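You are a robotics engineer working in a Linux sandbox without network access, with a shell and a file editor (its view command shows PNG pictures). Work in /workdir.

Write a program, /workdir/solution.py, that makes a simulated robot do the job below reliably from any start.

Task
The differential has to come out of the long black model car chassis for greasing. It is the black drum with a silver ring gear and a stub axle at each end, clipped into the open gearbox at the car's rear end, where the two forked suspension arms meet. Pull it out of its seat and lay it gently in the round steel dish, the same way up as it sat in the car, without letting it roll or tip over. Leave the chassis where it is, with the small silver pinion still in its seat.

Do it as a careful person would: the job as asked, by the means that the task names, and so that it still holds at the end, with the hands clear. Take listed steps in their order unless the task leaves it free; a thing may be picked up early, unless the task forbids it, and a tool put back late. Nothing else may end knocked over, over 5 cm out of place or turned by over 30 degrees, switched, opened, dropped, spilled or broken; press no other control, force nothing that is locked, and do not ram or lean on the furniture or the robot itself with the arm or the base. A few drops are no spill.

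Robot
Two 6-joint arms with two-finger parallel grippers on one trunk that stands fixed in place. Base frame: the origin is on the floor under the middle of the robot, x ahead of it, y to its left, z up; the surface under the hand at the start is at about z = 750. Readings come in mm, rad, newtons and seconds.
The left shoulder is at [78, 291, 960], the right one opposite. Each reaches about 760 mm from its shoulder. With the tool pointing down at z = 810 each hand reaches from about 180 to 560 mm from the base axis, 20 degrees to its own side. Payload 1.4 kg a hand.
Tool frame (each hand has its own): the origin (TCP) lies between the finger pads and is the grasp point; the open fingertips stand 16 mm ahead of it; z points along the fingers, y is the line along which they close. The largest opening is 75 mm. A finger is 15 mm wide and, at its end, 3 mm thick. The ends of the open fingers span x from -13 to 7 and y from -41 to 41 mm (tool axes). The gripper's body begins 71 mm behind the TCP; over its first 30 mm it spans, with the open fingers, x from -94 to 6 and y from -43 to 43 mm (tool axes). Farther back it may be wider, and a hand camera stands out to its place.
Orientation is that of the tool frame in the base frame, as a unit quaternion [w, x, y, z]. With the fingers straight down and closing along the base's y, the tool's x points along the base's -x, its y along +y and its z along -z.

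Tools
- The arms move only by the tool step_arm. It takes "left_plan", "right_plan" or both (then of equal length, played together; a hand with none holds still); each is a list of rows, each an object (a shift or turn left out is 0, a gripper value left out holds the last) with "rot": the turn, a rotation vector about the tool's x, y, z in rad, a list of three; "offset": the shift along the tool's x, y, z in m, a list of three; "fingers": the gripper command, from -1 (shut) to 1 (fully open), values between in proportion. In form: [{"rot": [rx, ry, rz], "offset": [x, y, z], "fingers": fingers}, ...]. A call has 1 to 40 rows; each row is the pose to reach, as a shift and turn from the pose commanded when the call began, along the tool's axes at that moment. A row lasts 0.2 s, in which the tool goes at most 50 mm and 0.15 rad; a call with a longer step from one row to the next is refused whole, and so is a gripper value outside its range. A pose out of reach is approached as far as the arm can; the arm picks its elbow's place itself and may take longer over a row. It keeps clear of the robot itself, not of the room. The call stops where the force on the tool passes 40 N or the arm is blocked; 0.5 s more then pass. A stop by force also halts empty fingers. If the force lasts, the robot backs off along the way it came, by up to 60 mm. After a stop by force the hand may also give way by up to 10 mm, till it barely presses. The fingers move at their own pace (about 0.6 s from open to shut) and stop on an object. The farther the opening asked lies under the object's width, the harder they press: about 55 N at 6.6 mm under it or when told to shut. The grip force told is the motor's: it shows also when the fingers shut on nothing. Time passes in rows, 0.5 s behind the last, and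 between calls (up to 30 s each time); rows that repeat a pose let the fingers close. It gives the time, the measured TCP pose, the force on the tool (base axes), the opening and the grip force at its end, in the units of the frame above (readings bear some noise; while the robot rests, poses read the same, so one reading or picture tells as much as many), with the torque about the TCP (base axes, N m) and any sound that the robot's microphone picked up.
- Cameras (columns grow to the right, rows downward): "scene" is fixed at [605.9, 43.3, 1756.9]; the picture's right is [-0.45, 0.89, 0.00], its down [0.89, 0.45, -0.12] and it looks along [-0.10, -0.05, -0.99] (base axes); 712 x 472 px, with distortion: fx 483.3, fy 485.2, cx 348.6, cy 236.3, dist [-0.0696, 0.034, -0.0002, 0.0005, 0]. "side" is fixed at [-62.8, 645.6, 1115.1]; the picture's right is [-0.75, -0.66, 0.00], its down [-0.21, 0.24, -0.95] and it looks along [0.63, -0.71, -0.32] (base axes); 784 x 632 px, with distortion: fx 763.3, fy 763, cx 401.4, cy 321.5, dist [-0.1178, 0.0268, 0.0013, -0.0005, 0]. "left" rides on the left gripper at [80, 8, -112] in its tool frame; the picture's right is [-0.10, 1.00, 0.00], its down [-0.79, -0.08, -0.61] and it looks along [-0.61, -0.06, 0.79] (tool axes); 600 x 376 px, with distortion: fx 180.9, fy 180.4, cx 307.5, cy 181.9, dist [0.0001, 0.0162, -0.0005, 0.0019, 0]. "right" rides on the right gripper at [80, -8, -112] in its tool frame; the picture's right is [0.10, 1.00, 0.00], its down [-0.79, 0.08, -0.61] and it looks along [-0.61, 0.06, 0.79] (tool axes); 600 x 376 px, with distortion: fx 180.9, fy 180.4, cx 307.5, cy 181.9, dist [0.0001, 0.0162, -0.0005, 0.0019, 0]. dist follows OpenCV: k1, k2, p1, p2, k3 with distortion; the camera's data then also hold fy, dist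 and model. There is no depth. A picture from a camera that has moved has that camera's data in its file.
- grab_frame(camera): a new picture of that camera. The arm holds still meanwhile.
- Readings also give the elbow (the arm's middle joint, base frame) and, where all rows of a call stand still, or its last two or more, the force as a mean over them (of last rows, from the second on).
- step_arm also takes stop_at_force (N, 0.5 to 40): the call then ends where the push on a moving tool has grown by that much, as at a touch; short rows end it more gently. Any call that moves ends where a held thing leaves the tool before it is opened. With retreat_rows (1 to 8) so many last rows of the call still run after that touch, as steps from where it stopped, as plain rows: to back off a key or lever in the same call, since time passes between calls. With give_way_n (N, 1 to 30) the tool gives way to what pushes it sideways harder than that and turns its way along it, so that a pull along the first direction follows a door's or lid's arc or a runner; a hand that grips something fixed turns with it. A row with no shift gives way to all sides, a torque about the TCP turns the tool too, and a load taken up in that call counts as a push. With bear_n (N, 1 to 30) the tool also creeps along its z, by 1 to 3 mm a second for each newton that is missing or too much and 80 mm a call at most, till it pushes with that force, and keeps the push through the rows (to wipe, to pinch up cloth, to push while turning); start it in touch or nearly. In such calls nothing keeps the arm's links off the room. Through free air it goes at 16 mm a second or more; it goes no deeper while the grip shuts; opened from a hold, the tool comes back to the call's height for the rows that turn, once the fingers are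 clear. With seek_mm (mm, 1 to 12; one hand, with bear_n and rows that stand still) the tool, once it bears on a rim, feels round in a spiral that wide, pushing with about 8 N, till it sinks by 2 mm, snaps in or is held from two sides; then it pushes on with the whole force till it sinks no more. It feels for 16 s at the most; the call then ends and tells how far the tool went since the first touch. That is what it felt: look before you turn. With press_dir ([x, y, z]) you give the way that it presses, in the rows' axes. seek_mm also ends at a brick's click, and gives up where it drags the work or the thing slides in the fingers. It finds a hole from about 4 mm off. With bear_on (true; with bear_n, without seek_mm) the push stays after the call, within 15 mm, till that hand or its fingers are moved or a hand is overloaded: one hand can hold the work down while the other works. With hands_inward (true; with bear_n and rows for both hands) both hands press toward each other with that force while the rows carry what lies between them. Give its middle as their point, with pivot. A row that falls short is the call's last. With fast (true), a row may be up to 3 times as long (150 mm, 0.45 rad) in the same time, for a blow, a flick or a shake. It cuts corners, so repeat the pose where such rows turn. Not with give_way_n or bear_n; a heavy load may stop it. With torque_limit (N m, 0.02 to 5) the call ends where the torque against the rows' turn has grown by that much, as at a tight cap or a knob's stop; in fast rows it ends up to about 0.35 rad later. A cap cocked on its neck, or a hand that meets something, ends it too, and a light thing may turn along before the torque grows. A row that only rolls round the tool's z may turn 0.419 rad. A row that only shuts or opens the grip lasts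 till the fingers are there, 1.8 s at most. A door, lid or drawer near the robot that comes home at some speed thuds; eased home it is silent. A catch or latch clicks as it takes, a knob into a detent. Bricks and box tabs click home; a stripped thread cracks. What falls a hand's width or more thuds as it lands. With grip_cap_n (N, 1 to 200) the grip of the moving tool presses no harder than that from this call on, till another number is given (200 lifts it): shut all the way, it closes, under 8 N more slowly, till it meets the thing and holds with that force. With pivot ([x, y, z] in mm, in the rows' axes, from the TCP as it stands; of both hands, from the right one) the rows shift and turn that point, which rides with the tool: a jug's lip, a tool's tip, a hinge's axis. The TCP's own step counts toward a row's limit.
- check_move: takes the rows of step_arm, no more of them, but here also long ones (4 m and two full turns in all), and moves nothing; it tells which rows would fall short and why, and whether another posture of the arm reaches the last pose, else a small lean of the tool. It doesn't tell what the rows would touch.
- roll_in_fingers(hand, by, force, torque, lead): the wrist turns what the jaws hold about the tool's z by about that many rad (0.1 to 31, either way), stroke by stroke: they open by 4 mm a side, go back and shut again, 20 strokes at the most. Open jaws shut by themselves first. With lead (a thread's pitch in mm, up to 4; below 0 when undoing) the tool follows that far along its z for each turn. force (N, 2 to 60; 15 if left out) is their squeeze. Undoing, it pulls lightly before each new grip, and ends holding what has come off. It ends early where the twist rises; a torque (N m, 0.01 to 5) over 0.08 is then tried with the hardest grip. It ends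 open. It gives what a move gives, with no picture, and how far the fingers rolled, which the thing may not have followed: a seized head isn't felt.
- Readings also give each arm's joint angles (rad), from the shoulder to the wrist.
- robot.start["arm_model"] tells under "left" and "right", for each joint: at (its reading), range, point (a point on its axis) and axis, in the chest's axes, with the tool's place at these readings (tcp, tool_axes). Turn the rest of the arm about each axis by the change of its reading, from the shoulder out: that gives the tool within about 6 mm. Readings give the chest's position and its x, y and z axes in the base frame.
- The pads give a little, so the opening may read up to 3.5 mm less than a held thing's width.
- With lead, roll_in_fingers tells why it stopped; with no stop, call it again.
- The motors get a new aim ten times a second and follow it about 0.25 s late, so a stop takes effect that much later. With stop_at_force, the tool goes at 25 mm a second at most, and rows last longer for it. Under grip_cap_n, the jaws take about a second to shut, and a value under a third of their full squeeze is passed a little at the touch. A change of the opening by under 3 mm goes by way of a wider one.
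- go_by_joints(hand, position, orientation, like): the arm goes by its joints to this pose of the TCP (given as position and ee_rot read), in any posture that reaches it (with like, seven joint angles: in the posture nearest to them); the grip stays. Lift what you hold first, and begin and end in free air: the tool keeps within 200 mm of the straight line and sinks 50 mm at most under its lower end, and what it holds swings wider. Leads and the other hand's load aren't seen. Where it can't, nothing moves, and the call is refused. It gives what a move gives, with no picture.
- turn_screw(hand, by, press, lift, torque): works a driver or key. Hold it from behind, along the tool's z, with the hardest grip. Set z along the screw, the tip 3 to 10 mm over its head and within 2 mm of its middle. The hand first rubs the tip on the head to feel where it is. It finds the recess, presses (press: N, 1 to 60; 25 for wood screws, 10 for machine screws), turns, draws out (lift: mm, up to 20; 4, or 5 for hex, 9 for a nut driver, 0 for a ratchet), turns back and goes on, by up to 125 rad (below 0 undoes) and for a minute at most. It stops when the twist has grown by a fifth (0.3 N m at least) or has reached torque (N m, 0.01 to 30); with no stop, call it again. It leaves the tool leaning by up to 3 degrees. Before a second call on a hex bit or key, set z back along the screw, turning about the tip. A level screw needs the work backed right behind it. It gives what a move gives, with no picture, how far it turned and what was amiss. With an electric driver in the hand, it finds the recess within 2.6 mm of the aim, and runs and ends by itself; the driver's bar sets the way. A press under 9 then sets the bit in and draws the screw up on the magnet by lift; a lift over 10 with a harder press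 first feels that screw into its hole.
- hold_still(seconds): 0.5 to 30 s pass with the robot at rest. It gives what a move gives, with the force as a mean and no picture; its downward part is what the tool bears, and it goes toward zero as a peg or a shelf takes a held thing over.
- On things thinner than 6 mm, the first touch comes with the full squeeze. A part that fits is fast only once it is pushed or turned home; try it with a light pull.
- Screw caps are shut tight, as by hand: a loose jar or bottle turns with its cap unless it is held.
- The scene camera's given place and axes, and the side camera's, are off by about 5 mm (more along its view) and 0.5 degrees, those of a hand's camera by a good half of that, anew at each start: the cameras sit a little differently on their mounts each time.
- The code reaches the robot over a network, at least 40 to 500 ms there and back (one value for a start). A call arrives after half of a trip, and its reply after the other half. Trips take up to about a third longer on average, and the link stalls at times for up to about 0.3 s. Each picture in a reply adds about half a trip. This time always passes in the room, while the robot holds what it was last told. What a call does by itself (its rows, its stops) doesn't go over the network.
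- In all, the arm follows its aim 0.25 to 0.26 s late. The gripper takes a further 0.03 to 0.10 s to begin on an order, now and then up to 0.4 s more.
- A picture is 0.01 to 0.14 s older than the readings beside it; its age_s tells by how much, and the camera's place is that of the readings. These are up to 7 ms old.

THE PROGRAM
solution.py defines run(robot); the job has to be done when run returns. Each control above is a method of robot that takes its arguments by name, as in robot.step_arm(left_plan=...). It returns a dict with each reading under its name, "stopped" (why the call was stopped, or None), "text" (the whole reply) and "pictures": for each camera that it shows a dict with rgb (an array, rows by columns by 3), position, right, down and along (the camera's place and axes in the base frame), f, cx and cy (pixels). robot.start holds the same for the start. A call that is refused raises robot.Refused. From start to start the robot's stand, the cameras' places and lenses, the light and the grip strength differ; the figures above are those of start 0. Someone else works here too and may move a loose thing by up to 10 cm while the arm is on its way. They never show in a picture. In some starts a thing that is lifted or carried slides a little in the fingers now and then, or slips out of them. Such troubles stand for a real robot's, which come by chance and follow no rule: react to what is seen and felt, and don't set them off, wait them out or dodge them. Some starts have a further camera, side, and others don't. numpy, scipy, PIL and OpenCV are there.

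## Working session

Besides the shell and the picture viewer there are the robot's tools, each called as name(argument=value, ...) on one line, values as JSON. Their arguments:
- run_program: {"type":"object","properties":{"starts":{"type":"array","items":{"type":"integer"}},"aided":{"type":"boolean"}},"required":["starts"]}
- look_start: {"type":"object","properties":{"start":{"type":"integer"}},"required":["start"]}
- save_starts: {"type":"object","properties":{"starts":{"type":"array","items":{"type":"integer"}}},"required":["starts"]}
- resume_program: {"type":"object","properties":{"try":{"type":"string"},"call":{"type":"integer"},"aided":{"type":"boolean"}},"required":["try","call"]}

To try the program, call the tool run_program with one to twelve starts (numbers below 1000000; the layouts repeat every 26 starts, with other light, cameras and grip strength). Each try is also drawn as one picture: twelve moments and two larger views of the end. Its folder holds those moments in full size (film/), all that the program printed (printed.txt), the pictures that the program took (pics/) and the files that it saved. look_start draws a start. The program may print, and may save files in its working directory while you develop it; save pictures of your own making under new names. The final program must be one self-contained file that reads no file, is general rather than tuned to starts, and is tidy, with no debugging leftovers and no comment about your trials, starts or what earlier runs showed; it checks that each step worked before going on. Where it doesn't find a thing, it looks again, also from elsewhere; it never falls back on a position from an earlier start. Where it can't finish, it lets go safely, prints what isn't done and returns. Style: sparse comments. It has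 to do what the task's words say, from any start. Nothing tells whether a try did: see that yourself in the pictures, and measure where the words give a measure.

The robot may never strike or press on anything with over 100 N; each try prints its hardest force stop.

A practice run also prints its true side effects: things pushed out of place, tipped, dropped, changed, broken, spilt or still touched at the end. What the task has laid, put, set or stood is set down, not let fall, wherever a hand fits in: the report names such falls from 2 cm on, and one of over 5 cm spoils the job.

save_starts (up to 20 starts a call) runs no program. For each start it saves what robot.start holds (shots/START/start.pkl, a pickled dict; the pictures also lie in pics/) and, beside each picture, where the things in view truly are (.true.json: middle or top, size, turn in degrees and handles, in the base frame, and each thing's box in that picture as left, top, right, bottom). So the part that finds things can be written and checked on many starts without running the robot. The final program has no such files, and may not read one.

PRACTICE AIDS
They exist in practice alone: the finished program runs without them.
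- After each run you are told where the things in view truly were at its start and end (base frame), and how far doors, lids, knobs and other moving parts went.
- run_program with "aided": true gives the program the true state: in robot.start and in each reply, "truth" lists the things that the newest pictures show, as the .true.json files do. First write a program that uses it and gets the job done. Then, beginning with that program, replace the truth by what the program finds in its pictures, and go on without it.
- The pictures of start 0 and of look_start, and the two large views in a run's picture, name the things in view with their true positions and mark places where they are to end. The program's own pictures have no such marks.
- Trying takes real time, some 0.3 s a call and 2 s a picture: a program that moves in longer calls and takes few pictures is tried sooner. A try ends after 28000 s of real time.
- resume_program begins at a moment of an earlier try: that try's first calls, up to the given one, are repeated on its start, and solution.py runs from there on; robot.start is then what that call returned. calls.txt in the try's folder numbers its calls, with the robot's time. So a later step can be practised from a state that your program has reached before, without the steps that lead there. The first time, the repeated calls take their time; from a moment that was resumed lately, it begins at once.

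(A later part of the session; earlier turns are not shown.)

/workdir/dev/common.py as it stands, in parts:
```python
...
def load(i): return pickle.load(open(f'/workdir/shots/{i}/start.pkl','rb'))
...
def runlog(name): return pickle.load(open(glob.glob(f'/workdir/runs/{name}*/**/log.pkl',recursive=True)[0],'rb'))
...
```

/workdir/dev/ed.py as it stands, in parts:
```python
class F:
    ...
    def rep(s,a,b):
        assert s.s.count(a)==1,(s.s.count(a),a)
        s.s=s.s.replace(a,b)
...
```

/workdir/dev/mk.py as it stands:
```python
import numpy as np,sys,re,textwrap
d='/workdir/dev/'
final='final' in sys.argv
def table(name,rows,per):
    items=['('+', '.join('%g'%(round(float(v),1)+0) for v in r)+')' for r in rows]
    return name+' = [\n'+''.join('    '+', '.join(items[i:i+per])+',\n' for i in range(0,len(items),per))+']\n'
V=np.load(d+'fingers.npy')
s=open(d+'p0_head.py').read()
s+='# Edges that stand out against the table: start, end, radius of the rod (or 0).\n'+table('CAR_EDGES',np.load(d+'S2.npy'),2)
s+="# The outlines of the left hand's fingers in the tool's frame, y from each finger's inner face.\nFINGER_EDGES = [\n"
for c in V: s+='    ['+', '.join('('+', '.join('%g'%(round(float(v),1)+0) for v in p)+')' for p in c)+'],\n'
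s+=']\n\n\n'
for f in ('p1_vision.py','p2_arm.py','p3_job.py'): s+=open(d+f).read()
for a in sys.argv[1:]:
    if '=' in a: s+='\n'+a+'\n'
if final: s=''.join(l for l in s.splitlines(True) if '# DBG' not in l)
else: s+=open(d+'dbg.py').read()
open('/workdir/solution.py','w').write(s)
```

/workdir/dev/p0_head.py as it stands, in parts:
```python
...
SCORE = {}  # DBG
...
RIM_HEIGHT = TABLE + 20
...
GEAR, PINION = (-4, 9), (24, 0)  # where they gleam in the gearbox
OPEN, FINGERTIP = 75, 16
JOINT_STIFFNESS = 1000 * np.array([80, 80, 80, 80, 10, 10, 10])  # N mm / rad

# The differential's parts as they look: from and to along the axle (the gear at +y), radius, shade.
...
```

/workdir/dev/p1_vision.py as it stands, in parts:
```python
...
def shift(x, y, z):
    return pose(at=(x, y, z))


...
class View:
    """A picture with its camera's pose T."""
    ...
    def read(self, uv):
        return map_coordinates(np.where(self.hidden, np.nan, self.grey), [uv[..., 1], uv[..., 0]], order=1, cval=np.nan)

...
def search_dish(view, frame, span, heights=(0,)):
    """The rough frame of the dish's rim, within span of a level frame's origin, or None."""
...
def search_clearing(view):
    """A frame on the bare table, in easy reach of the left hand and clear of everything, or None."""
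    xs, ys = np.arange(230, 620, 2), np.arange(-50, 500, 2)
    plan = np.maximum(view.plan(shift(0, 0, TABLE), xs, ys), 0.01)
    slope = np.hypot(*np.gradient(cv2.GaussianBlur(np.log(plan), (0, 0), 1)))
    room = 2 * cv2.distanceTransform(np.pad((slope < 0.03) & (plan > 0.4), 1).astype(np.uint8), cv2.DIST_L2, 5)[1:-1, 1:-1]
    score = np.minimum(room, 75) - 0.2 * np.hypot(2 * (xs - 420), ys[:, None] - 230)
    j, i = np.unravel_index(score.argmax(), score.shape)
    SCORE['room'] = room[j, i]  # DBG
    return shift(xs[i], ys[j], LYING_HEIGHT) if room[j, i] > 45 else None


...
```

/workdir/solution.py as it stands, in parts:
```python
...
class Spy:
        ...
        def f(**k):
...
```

View /workdir/start0/pics/000_scene.png

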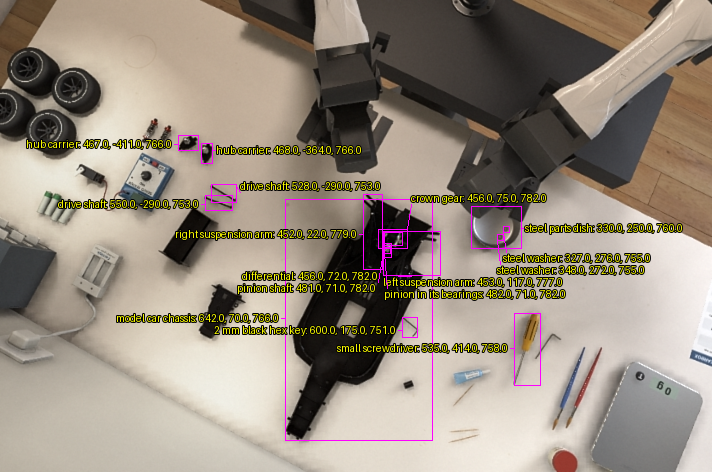

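```bash
cd /workdir/dev; cp p3_job.py p3_c.py; cp p2_arm.py p2_c.py; cp p1_vision.py p1_c.py; cat ed.py; cat vis.py | head -60
cat > /tmp/f.py <<'E'
from ed import F
with F('p1_vision.py') as f:
    f.rep("""    score = np.minimum(room, 75) - 0.2 * np.hypot(2 * (xs - 420), ys[:, None] - 230)
""","""    reach = np.hypot(xs - SHOULDER[0], ys[:, None] - SHOULDER[1])
    score = np.minimum(room, 70) - 0.5 * np.abs(reach - 300) - 0.05 * np.abs(ys[:, None] - 200)
""")
with F('p0_head.py') as f:
    f.rep("OPEN, FINGERTIP = 75, 16\n","OPEN, FINGERTIP = 75, 16\nSHOULDER = (78, 291)  # the left one\n")
E
python3 /tmp/f.py 2>&1 || PYTHONPATH=. python3 /tmp/f.py; python3 mk.py
cat > /tmp/g.py <<'E'
import pickle,glob,numpy as np
exec(open('/workdir/solution.py').read().split('import pickle, builtins')[0])
for d in sorted(glob.glob('/workdir/runs/02[3-6]*')):
    L=pickle.load(open(d+'/log.pkl','rb'))
    v=[e for e in L if e['kind']=='grab_frame' and e['args']['camera']=='scene'][0]
    v=View(v['reply']['pictures']['scene']); c=search_clearing(v); r=SCORE['room']
    dish=search_dish(v,shift(430,150,RIM_HEIGHT),330)
    print(d[-11:],c[:2,3],r,dish[:2,3])
E
python3 /tmp/g.py
```

```text
class F:
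    def __init__(s,n): s.n=n; s.s=open('/workdir/dev/'+n).read()
    def __enter__(s): return s
    def __exit__(s,*a):
        if a[0] is None: open('/workdir/dev/'+s.n,'w').write(s.s)
    def rep(s,a,b):
        assert s.s.count(a)==1,(s.s.count(a),a)
        s.s=s.s.replace(a,b)
    def span(s,a,b,t):
        i=s.s.index(a); j=s.s.index(b,i) if b else len(s.s); s.s=s.s[:i]+t+s.s[j:]
from common import *
import time
exec(open('/workdir/dev/p0_head.py').read()+open('/workdir/dev/p1_vision.py').read())
np.set_printoptions(suppress=True,precision=1,linewidth=170)
def show(v,T,M,inl=None,r=90,k=3):
    uv,n=outline(v,T,M); c=np.median(uv,0); o=crop(v.lens['rgb'],c,r,k,0.7).copy()
    for i,p in enumerate((uv-c+r)*k):
        if abs(p).max()<3000: cv2.circle(o,tuple(int(a*16) for a in p),16,(0,255,0) if inl is None or inl[i] else (255,0,0),-1,cv2.LINE_AA,4)
    return o
a=np.arange(0,360,3)*np.pi/180
RIM=np.c_[RIM_RADIUS*np.cos(a),RIM_RADIUS*np.sin(a),0*a,np.sin(a),-np.cos(a),0*a,0*a]
CAR=edge_points(np.load('/workdir/dev/S1.npy'))
def looks(name):
    """(note, view) pairs"""
    L=runlog(name); out=[]; last=None
    for e in L:
        if e['kind']=='grab_frame': last=e
        if e['kind']=='note' and 'T' in e: out.append((e,View(last['reply']['pictures'][last['args']['camera']])))
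    return out
def full(v,T,M,inl=None,k=1.5):
    o=cv2.resize((255*(v.lens['rgb']/255.)**.7).astype(np.uint8),None,fx=k,fy=k,interpolation=cv2.INTER_CUBIC)
    uv,n=outline(v,T,M)
    if inl is None:
        q,ok=(faint_edges if M is RIM else dark_edges)(v,uv,n,2); inl=ok&(norm(q-uv,axis=1)<1)
    for i,p in enumerate((uv+.5)*k-.5):
        if abs(p).max()<3000: cv2.circle(o,tuple(int(a*16) for a in p),14,(0,255,0) if inl[i] else (255,0,0),-1,cv2.LINE_AA,4)
    return o
FE=np.load('/workdir/dev/fingers.npy')
def qp(r,side):
    w,x,y,z=r[side+'_ee_rot']; return pose(Rotation.from_quat([x,y,z,w]).as_matrix(),r[side+'_position'])
def mask(v,mount,gap,side):
    m=[1,1 if side=='left' else -1,1]
    for c,sg in zip(FE,(-1,1)): v.hide(apply(inv(mount),(c+[0,sg*gap/2,0])*m))
    v.hide(apply(inv(mount),list(product((-94,6),(-55,55),(-62,-100)))))
    return v
def oldviews():
    out=[]
    for run in ('005_start0','007_start0'):
        for e in runlog(run):
            if e['kind']=='pic' and 'T' in e and e['tag']!='up':
                v=mask(View(e['reply']['pictures'][e['cam']]),e['mount'],e['arm'][e['cam']+'_finger_gap'],e['cam']); out.append((run+e['tag'],e['cam'],v,e['T']))
    return out
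def newviews(run,kind='car'):
    out=[]
    for e in runlog(run):
        if e['kind'] in('start','step_arm'): rd=e['reply']
        if e['kind']=='grab_frame': last=e
        if e['kind']=='note' and 'T' in e and e['a'][0]==kind:
            cam=last['args']['camera']; out.append((run,cam,mask(View(last['reply']['pictures'][cam]),e['mount'],rd[cam+'_finger_gap'],cam),e['T']))
    return out
def true_diff(truth):
    g=get(truth,'crown gear')
    if not g: return None
    g=g[0]; y=-unit(np.array(g['axis'])); z=np.subtract(g['handles'][0],g['pivot']); z=unit(z-y*(z@y))
    return pose(np.c_[np.cross(y,z),y,z],g['pivot'])
Traceback (most recent call last):
  File "/tmp/f.py", line 1, in <module>
    from ed import F
ModuleNotFoundError: No module named 'ed'
023_start21 [298.  78.] 69.575195 [330. 204.]
023_start22 [294.  68.] 65.99379 [338. 198.]
023_start23 [298.  70.] 69.575195 [324. 204.]
024_start19 [376. 330.] 70.30079 [322. 200.]
024_start22 [294.  68.] 65.99379 [338. 198.]
025_start22 [294.  68.] 65.99379 [338. 198.]
025_start24 [384. 324.] 67.11319 [330. 206.]
025_start25 [376. 330.] 70.75659 [322. 200.]
025_start26 [306.  96.] 73.119385 [328. 248.]
026_start27 [378. 282.] 63.537987 [274. 204.]
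026_start28 [378. 308.] 69.95659 [316. 198.]
026_start29 [312. 104.] 71.93799 [328. 256.]
026_start30 [378. 282.] 63.537987 [272. 206.]
026_start31 [376. 326.] 69.119385 [328. 198.]
026_start32 [306.  96.] 75.968994 [340. 248.]
```

```bash
cd /workdir/dev; cat > /tmp/f.py <<'E'
from ed import F
with F('p1_vision.py') as f:
    f.rep("""    reach = np.hypot(xs - SHOULDER[0], ys[:, None] - SHOULDER[1])
    score = np.minimum(room, 70) - 0.5 * np.abs(reach - 300) - 0.05 * np.abs(ys[:, None] - 200)
""","""    score = np.minimum(room, 70) - 0.15 * np.hypot(3 * (xs - 375), ys[:, None] - 300)
""")
E
PYTHONPATH=. python3 /tmp/f.py; python3 mk.py; python3 /tmp/g.py; cd ..; grep -v " lower " runs/026_start32/notes.txt | cut -c1-170 | head -60
```

```text
023_start21 [392. 324.] 67.11319 [330. 204.]
023_start22 [432. 284.] 64.35659 [338. 198.]
023_start23 [418. 292.] 61.987587 [324. 204.]
024_start19 [376. 330.] 70.30079 [322. 200.]
024_start22 [432. 284.] 64.35659 [338. 198.]
025_start22 [432. 284.] 64.35659 [338. 198.]
025_start24 [390. 324.] 69.913185 [330. 206.]
025_start25 [374. 330.] 70.36279 [322. 200.]
025_start26 [408. 346.] 65.56279 [328. 248.]
026_start27 [376. 284.] 63.150387 [274. 204.]
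026_start28 [376. 310.] 70.344185 [316. 198.]
026_start29 [400. 366.] 67.931786 [328. 256.]
026_start30 [376. 284.] 63.150387 [272. 206.]
026_start31 [376. 326.] 69.119385 [328. 198.]
026_start32 [410. 356.] 67.931786 [340. 248.]
3.0 cal left 0.99 [-0.1, 0.1, 0.2, -0.1, 2.7, -0.8] 
5.9 cal right 0.98 [0.0, 0.0, -0.1, 0.9, 2.4, 1.2] 
5.9 found dish {'dish': np.float32(0.7188901)} [0.0, 0.0, 0.0, 340.0, 248.0, 770.0] 
5.9 found room on the table {'dish': np.float32(0.7188901), 'room': np.float32(75.12559)} [0.0, 0.0, 0.0, 468.0, 304.0, 764.0] 
5.9 found chassis {'dish': np.float32(0.7188901), 'room': np.float32(75.12559), 'car': 0.8855413794517517} [0.0, 0.0, 0.0, 468.0, 72.0, 782.0] 
10.3 car right wide 280 [-40.7, -34.7, 99.2] [0.4, 0.2, -0.3, -13.7, 5.3, 4.2] 
13.8 car right near 206 [-49.0, -16.3, 66.3] [0.0, -0.1, -0.1, -0.9, 0.2, 0.6] 
15.4 car right near 164 [-46.8, -14.2, 40.3] [-0.0, -0.1, 0.0, 0.3, 0.3, -0.5] 
20.5 car left wide 256 [10.3, 4.0, 85.1] [-0.3, -0.4, -0.2, -12.7, -4.5, 3.3] 
24.3 car left near 252 [2.0, -0.0, 58.8] [-0.1, 0.1, -0.0, -1.3, -0.2, 0.5] 
25.9 car left near 213 [-2.0, 0.7, 34.9] [0.1, 0.1, 0.1, -0.7, 0.0, 0.3] 
27.7 car left near 202 [-3.4, 1.0, 22.8] [-0.0, -0.0, -0.0, -0.4, -0.1, 0.1] 
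29.3 car left near 197 [-1.7, -0.4, 18.1] [0.1, 0.0, 0.1, -0.0, -0.3, -0.2] 
31.1 car left near 197 [0.9, -2.4, 11.5] [0.0, 0.0, 0.0, -0.5, 0.1, 0.1] 
32.7 car left near 192 [0.2, -2.0, 9.6] [-0.0, 0.0, -0.1, 0.5, 0.2, -0.2] 
34.1 car left near 192 [0.2, -1.9, 9.5] [0.0, -0.0, 0.1, 0.0, 0.8, -0.1] 
35.6 car left near 190 [0.2, -1.8, 9.5] [-0.0, 0.0, 0.1, 0.1, 0.5, 0.0] 
37.0 car left near 192 [0.1, -1.8, 9.6] [0.0, 0.0, 0.0, -0.1, -0.1, 0.1] 
38.5 car left near 187 [0.2, -1.7, 9.5] [0.1, 0.0, -0.0, -0.4, -0.4, 0.1] 
39.9 car left near 166 [-8.0, 2.0, 7.3] [0.1, -0.1, -0.4, -0.4, 2.0, -0.1] 
41.5 car left near 164 [-7.9, 0.8, 6.0] [-0.1, -0.1, -0.1, 0.8, 1.3, 0.2] 
41.5 TROUBLE the left hand does not settle on its place TRUE [456  74 782] yaw 0 rise 0 roll 0
55.4 found dish {'dish': np.float32(0.710577), 'room': np.float32(75.12559), 'car': 0.8855413794517517} [0.0, 0.0, 0.0, 340.0, 248.0, 770.0] 
55.4 found room on the table {'dish': np.float32(0.710577), 'room': np.float32(75.12559), 'car': 0.8855413794517517} [0.0, 0.0, 0.0, 468.0, 304.0, 764.0] 
55.4 found chassis {'dish': np.float32(0.710577), 'room': np.float32(75.12559), 'car': 0.8775347471237183} [0.0, 0.0, 0.0, 468.0, 72.0, 782.0] 
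59.5 car right wide 289 [-41.7, -40.8, 114.0] [0.4, 0.1, -1.2, -13.8, 8.7, 4.4] 
63.0 car right near 206 [-46.5, -14.4, 65.0] [0.1, 0.0, -0.1, -1.9, 0.5, 1.0] 
64.6 car right near 171 [-46.7, -11.8, 41.4] [-0.0, -0.1, 0.1, 1.3, 0.0, -0.9] 
69.6 car left wide 259 [9.5, 1.8, 96.6] [-0.2, -0.4, -1.1, -12.9, -0.9, 3.4] 
73.1 car left near 255 [3.7, 0.1, 60.0] [-0.1, 0.1, -0.0, -1.2, -0.4, 0.5] 
74.7 car left near 214 [-1.5, -0.6, 33.9] [-0.0, 0.1, 0.0, -1.0, -0.0, 0.3] 
76.5 car left near 204 [-1.7, -0.6, 25.9] [0.1, 0.0, 0.0, -0.2, -0.3, -0.0] 
78.2 car left near 196 [-2.3, -0.9, 17.4] [-0.1, -0.0, 0.1, 0.4, 1.1, -0.2] 
80.0 car left near 185 [-2.2, -0.8, 8.3] [0.1, 0.0, 0.1, -0.5, 0.3, 0.3] 
82.2 car left near 191 [-2.4, 0.4, 8.0] [-0.1, -0.0, 0.2, 0.4, -0.8, -0.2] 
82.2 GRIP 61.5 [0.0, -0.1, -0.2, -0.3, 0.4, -0.8] 
82.2 again 0.83 [0.0, 0.0, 0.0, 0.0, 0.0, 0.0] 
84.8 car right near 122 [-57.9, -27.8, 38.7] [-0.4, 0.1, -0.2, -4.0, -0.9, 1.0] 
86.3 car right near 121 [-46.4, -9.9, 21.3] [0.3, -0.1, 0.1, 0.1, 0.4, -0.2] 
90.5 PRESS [-1.1 -0.4 -7.8] 
91.8 pull -0.2 
93.1 pull 0.0 
94.6 !! ['heard: pop'] None 
94.6 pull 0.7 
95.8 pull 2.9 
97.3 pull 5.7 
99.0 car left near 157 [-6.4, 0.4, 25.4] [0.1, -0.2, -0.2, 0.5, 0.4, 0.8] 
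111.5 car left near 231 [-2.5, -0.4, 44.0] [-0.0, 0.1, 0.0, -0.2, -0.4, -0.0] 
112.8 car left near 231 [-2.5, -0.2, 44.1] [-0.1, 0.0, 0.0, 0.4, 0.5, -0.1] 
116.0 DROP at 5 of 13 
118.6 !! [] forced drop 
118.6 TROUBLE the left arm forced drop TRUE [375   8 769] yaw 108 rise -15 roll 70
128.0 changes [[381.0, 5.0, 769.0], [465.0, 87.0, 769.0]] [0.3529999852180481, 0.054999999701976776] TRUE [375   8 769] yaw 108 rise -15 roll 70
128.0 found dish {'dish': np.float32(0.7148856), 'room': np.float32(75.12559), 'car': 0.8310608863830566, 'heat': [0.3529999852180481, 0.054999999701976776]} [0.0, 0.0, 0
132.0 diff 0.59 [-12.0, -16.4, 106.6, 4.4, -1.5, 1.6] rise -17 
132.0 rest [-12.0, -16.4, 106.6, 372.6, 2.4, 774.0] rolled -326.73 32.59 TRUE [375   8 769] yaw 108 rise -15 roll 70
132.0 fetch 6 [17, 16, 12, 1] 
132.0 plan grip [0.0, -0.0, 17.6, 364.3, -0.2, 782.2] 
135.6 diff 0.58 [-0.1, -0.2, 0.6, 0.1, -1.6, -0.1] rise -17 
137.6 diff 0.58 [0.3, 0.0, -0.1, -0.6, 2.1, 1.0] rise -17 
```

```bash
cd /workdir; grep -v " lower \| found \| car " runs/026_start32/notes.txt | awk '$1>130' | awk '!/ diff / || $3<0.15' | cut -c1-190 | head -60; grep -h "left the tool" runs/0*/notes.txt | grep TROUBLE | wc -l; grep -l "left the tool" runs/0*/notes.txt
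```

```text
132.0 rest [-12.0, -16.4, 106.6, 372.6, 2.4, 774.0] rolled -326.73 32.59 TRUE [375   8 769] yaw 108 rise -15 roll 70
132.0 fetch 6 [17, 16, 12, 1] 
132.0 plan grip [0.0, -0.0, 17.6, 364.3, -0.2, 782.2] 
149.0 PICK 32.1 [0.0, 0.1, 0.0, 0.3, 0.9, -1.0] TRUE [375   8 769] yaw 110 rise -16 roll 71
149.0 yaw 0 21.0 
157.3 !! [] stopped in row 18 (left hand): the held thing left the tool; the commanded pose is now the measured one 
157.3 TROUBLE the left arm stopped in row 18 (left hand): the held thing left the tool; the commanded pose is now the measured one TRUE [310 132 764] yaw -97 rise 16 roll -53
167.7 changes [[315.0, 130.0, 769.0], [467.0, 86.0, 769.0], [311.0, 354.0, 769.0]] [0.22499999403953552, 0.05700000002980232, 0.05000000074505806] TRUE [310 132 764] yaw -97 rise 16 roll -53
171.5 rest [9.2, -10.5, -97.1, 307.2, 128.7, 771.1] rolled 466.06 129.16 TRUE [310 132 764] yaw -97 rise 16 roll -53
171.5 fetch 6 [17, 16, 15, 14] 
171.5 plan grip [-0.0, -0.0, -7.5, 310.0, 128.4, 782.4] 
190.4 PICK 32.1 [-0.1, -0.2, 0.0, -0.5, 0.7, -1.4] TRUE [310 132 764] yaw -97 rise 16 roll -53
190.4 yaw 0 120.0 
219.6 aside [-0.1, 0.2, -0.2, -0.4, -0.3, -3.1] TRUE [456 307 765] yaw 0 rise 13 roll -65
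228.2 rest [10.9, -0.6, -6.0, 458.4, 302.3, 763.4] rolled 15.54 135.26 TRUE [458 304 764] yaw -2 rise 16 roll -54
240.5 ROLL 130.26 False TRUE [458 304 764] yaw -2 rise 16 roll -54
240.5 sights [(-9, -2), (-20, -1), (-32, -1), (-43, -1), (-51, 0), (-60, 2)] 
240.5 plan grip [16.2, 15.6, -0.2, 459.0, 301.9, 777.1] 
257.9 PICK 61.3 [0.0, -0.2, 0.2, 1.3, 1.3, 0.5] TRUE [458 305 764] yaw -2 rise 16 roll -54
257.9 yaw 0 78.0 
283.6 aside [-0.4, -2.0, -0.1, -8.0, 1.8, 2.3] TRUE [468 307 765] yaw -2 rise 8 roll -104
290.9 rest [14.1, -0.4, -3.6, 466.2, 302.5, 766.3] rolled 8.64 84.16 TRUE [467 302 764] yaw -2 rise 16 roll -109
293.0 !! ['left hand out of reach, approached as far as the arm can: row 3 (row 3: joint 4 at its end (1 is at the shoulder); short by 3.0 mm and 0.017 rad)'] None 
303.2 ROLL 88.16 False TRUE [467 302 764] yaw -2 rise 16 roll -109
303.2 sights [(-11, 1), (-21, 1), (-34, 1), (-44, 0), (-53, 0), (-61, -1)] 
303.2 plan grip [16.2, 15.5, -0.7, 469.4, 299.9, 776.8] 
306.6 !! ['left hand out of reach, approached as far as the arm can: row 9 (row 9: joint 4 at its end (1 is at the shoulder); short by 3.0 mm and 0.035 rad)'] None 
326.9 PICK 61.3 [0.1, 0.1, -0.2, -0.3, -0.1, 1.0] TRUE [467 300 764] yaw -2 rise 16 roll -105
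326.9 yaw 0 36.0 
350.6 aside [-0.2, -1.4, -0.2, -5.6, 1.0, 1.7] TRUE [465 307 766] yaw -2 rise 7 roll -161
357.9 rest [14.3, -0.4, -3.5, 463.4, 301.3, 766.2] rolled 8.2 42.34 TRUE [464 301 764] yaw -2 rise 16 roll -164
360.2 !! ['left hand out of reach, approached as far as the arm can: row 4 (row 4: joint 4 at its end (1 is at the shoulder); short by 3.0 mm and 0.017 rad)'] None 
370.6 ROLL 18.34 True TRUE [464 301 764] yaw -2 rise 16 roll -164
370.6 sights [(-11, -1), (-21, -3), (-34, 68), (-44, 52), (-53, 0), (-61, 1)] 
370.6 plan grip [15.3, -2.4, -3.4, 462.4, 298.8, 777.1] 
395.5 PICK 61.3 [0.0, -0.0, -0.1, -0.2, 0.1, -1.7] TRUE [464 300 764] yaw -2 rise 16 roll -164
395.5 yaw 0 0.0 
398.7 !! [] stopped in row 11 (left hand): the held thing left the tool; the commanded pose is now the measured one 
398.7 TROUBLE the left arm stopped in row 11 (left hand): the held thing left the tool; the commanded pose is now the measured one TRUE [458 299 764] yaw 1 rise 16 roll -160
409.0 changes [[468.0, 292.0, 769.0], [466.0, 84.0, 769.0]] [0.40299999713897705, 0.04600000008940697] TRUE [458 299 764] yaw 1 rise 16 roll -160
412.8 rest [14.6, -0.0, -0.1, 456.9, 297.6, 766.8] rolled -10.77 8.82 TRUE [458 299 764] yaw 1 rise 16 roll -160
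412.8 fetch 6 [17, 16, 15, 14] 
412.8 plan grip [0.0, -0.0, 89.9, 456.9, 300.4, 778.4] 
434.7 PICK 32.1 [-0.2, 0.4, -0.1, -1.7, -0.3, -3.2] TRUE [456 299 764] yaw 2 rise 16 roll -165
434.7 yaw 0 0.0 
463.4 aside [1.3, -0.1, 0.1, -2.0, -2.2, 1.1] TRUE [458 307 765] yaw 1 rise 11 roll -175
472.1 rest [16.1, 0.2, 1.5, 456.2, 300.4, 765.9] rolled -6.94 -8.6 TRUE [457 302 764] yaw 3 rise 16 roll 179
484.5 ROLL -0.6 True TRUE [457 302 764] yaw 3 rise 16 roll 179
484.5 sights [(-9, 2), (-20, -2), (-33, 1), (-44, 19), (-54, 77), (-62, 56)] 
484.5 plan grip [16.0, -19.7, -1.8, 452.3, 299.9, 776.9] 
504.5 PICK 61.3 [-0.4, -0.4, -0.1, 2.4, 0.1, 0.9] TRUE [458 301 764] yaw 2 rise 16 roll 179
504.5 yaw 0 0.0 
512.6 dish 0.58 0.48 [-2.8, 4.9, 64.8] [-0.0, 1.9, 0.0, 3.3, -0.0, -0.2] 
514.9 dish 0.49 0.48 [2.5, 2.2, 45.6] [2.0, -0.7, 0.0, -0.2, -0.3, -0.8] 
518.0 dish 0.44 0.55 [-1.9, -1.0, 24.8] [0.0, 0.4, 0.0, -0.6, 0.6, -0.1] 
520.3 dish 0.48 0.58 [-1.8, -0.5, 18.6] [0.2, 0.2, 0.0, 0.7, 1.2, -0.6] 
530.1 dish 0.48 0.58 [-0.7, 1.0, 13.0] [0.7, 0.8, 0.0, -0.4, 0.2, 0.6] 
530.1 laid [9.2, -0.2, -0.1, 1.0, 2.0, 1.2] TRUE [334 252 769] yaw -2 rise 8 roll -179
536.6 dish 0.66 0.54 [-7.4, 1.9, 59.6] [0.2, 0.5, 0.0, 1.1, -1.5, -0.4] 
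536.6 rest [16.9, -0.3, -1.9, 330.9, 245.5, 773.6] rolled 2.26 1.64 TRUE [333 248 768] yaw -2 rise 16 roll -179
8
runs/014_start4/notes.txt
runs/016_start12/notes.txt
runs/016_start19/notes.txt
runs/021_start19/notes.txt
runs/022_start19/notes.txt
runs/024_start22/notes.txt
runs/025_start25/notes.txt
runs/026_start28/notes.txt
runs/026_start32/notes.txt
```

```bash
cd /workdir/dev; grep -h " diff " ../runs/026_start28/notes.txt | awk '$1>70' | cut -c1-120; cat common.py; cat > /tmp/h.py <<'E'
from vis import *
L=runlog('026_start28'); ims=[]
for e in L:
    if e['kind'] in('step_arm',): t=e['reply']['clock']
    if e['kind']=='grab_frame' and e['args']['camera']=='left' and 'reply' in e:
        if 't' in dir() and (80<t<90 or 120<t<125): ims.append(e['reply']['pictures']['left']['rgb'])
print(len(ims))
ims=[(255*(i/255.)**.7).astype(np.uint8) for i in ims]
while len(ims)%2: ims.append(0*ims[0])
cv2.imwrite('/tmp/o.png',np.vstack([np.hstack(ims[i:i+2]) for i in range(0,len(ims),2)])[...,::-1])
E
PYTHONPATH=. python3 /tmp/h.py
```

```text
81.3 diff 0.0 [3.1, 13.7, 154.0, -78.5, 10.1, -1.5] rise 10 
84.2 diff 0.46 [11.0, 0.0, 0.1, 24.4, -6.6, 4.8] rise 10 
89.4 diff 0.44 [1.1, 0.5, 2.3, -3.3, -1.9, 17.6] rise 12 
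91.2 diff 0.44 [-0.5, 0.1, 0.4, -0.8, -1.4, -1.3] rise 11 
93.0 diff 0.43 [0.7, -0.0, -0.0, -1.5, 3.2, -1.1] rise 12 
94.6 diff 0.44 [0.1, 0.0, 0.2, 0.3, 3.4, 1.8] rise 12 
96.2 diff 0.49 [-0.3, 0.2, 0.7, 0.7, -0.3, -0.3] rise 12 
98.0 diff 0.51 [-0.4, -0.1, -0.7, -0.4, 1.7, 0.6] rise 11 
121.0 diff 0.26 [3.0, 0.2, 6.0, 42.4, -20.1, 23.1] rise 2 
123.9 diff 0.0 [-0.8, -0.1, 12.4, -51.5, 4.5, -3.3] rise 0 
import pickle, json, glob, numpy as np, cv2
from PIL import Image
def load(i): return pickle.load(open(f'/workdir/shots/{i}/start.pkl','rb'))
def truth(i):
    d={}
    for f in sorted(glob.glob(f'/workdir/shots/{i}/pics/*.true.json')):
        for t in json.load(open(f))['things']:
            d.setdefault((t['name'],tuple(t['centre'])),t)
    return list(d.values())
def get(ts,n): return [t for t in ts if t['name']==n]
def sheet(ims,cols,name):
    h=max(i.shape[0] for i in ims); w=max(i.shape[1] for i in ims)
    rows=(len(ims)+cols-1)//cols
    S=np.zeros((rows*h,cols*w,3),np.uint8)
    for k,i in enumerate(ims):
        if i.ndim==2: i=np.dstack([i]*3)
        S[k//cols*h:k//cols*h+i.shape[0],k%cols*w:k%cols*w+i.shape[1]]=i
    Image.fromarray(S).save(name)
def project(c,P):
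    P=np.atleast_2d(np.asarray(P,float))-np.asarray(c['position'])
    z=P@np.asarray(c['along']); x=P@np.asarray(c['right'])/z; y=P@np.asarray(c['down'])/z
    k1,k2,p1,p2,k3=c['dist']; r=x*x+y*y; g=1+k1*r+k2*r*r+k3*r**3
    xd=x*g+2*p1*x*y+p2*(r+2*x*x); yd=y*g+p1*(r+2*y*y)+2*p2*x*y
    return np.stack([c['f']*xd+c['cx'],c['fy']*yd+c['cy']],-1)
def crop(im,uv,r,k,gamma=0.55):
    M=np.array([[k,0,(r-uv[0])*k],[0,k,(r-uv[1])*k]],float)
    o=cv2.warpAffine(im,M,(int(2*r*k),int(2*r*k)),flags=cv2.INTER_CUBIC)
    return (255*(o/255.)**gamma).astype(np.uint8)
def runlog(name): return pickle.load(open(glob.glob(f'/workdir/runs/{name}*/**/log.pkl',recursive=True)[0],'rb'))
def zoom(im,x0,y0,x1,y1,k,gamma=0.6,grid=20):
    M=np.array([[k,0,-x0*k],[0,k,-y0*k]],float)
    o=cv2.warpAffine(im,M,(int((x1-x0)*k),int((y1-y0)*k)),flags=cv2.INTER_CUBIC)
    o=(255*(o/255.)**gamma).astype(np.uint8)
    if grid:
        for x in range(-(-x0//grid)*grid,x1,grid):
            cv2.line(o,(int((x-x0)*k),0),(int((x-x0)*k),8),(255,0,0),1); cv2.putText(o,str(x),(int((x-x0)*k)+2,20),0,0.4,(255,0,0),1)
        for y in range(-(-y0//grid)*grid,y1,grid):
            cv2.line(o,(0,int((y-y0)*k)),(8,int((y-y0)*k)),(255,0,0),1); cv2.putText(o,str(y),(10,int((y-y0)*k)+4),0,0.4,(255,0,0),1)
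    return oTraceback (most recent call last):
  File "/tmp/h.py", line 1, in <module>
    from vis import *
  File "/workdir/dev/vis.py", line 1, in <module>
    from common import *
  File "/workdir/dev/common.py", line 1, in <module>
    import pickle, json, glob, numpy as np, cv2
ModuleNotFoundError: No module named 'cv2'
```

View /tmp/o.png

```text
The path /tmp/o.png does not exist. Please provide a valid path.
```

```bash
cd /workdir/dev; cat > r.sh <<'E'
cd /workdir/dev; PYTHONPATH=/workdir/dev:$PYTHONPATH python3 "$@"
E
bash r.sh /tmp/h.py
```

```text
5
```

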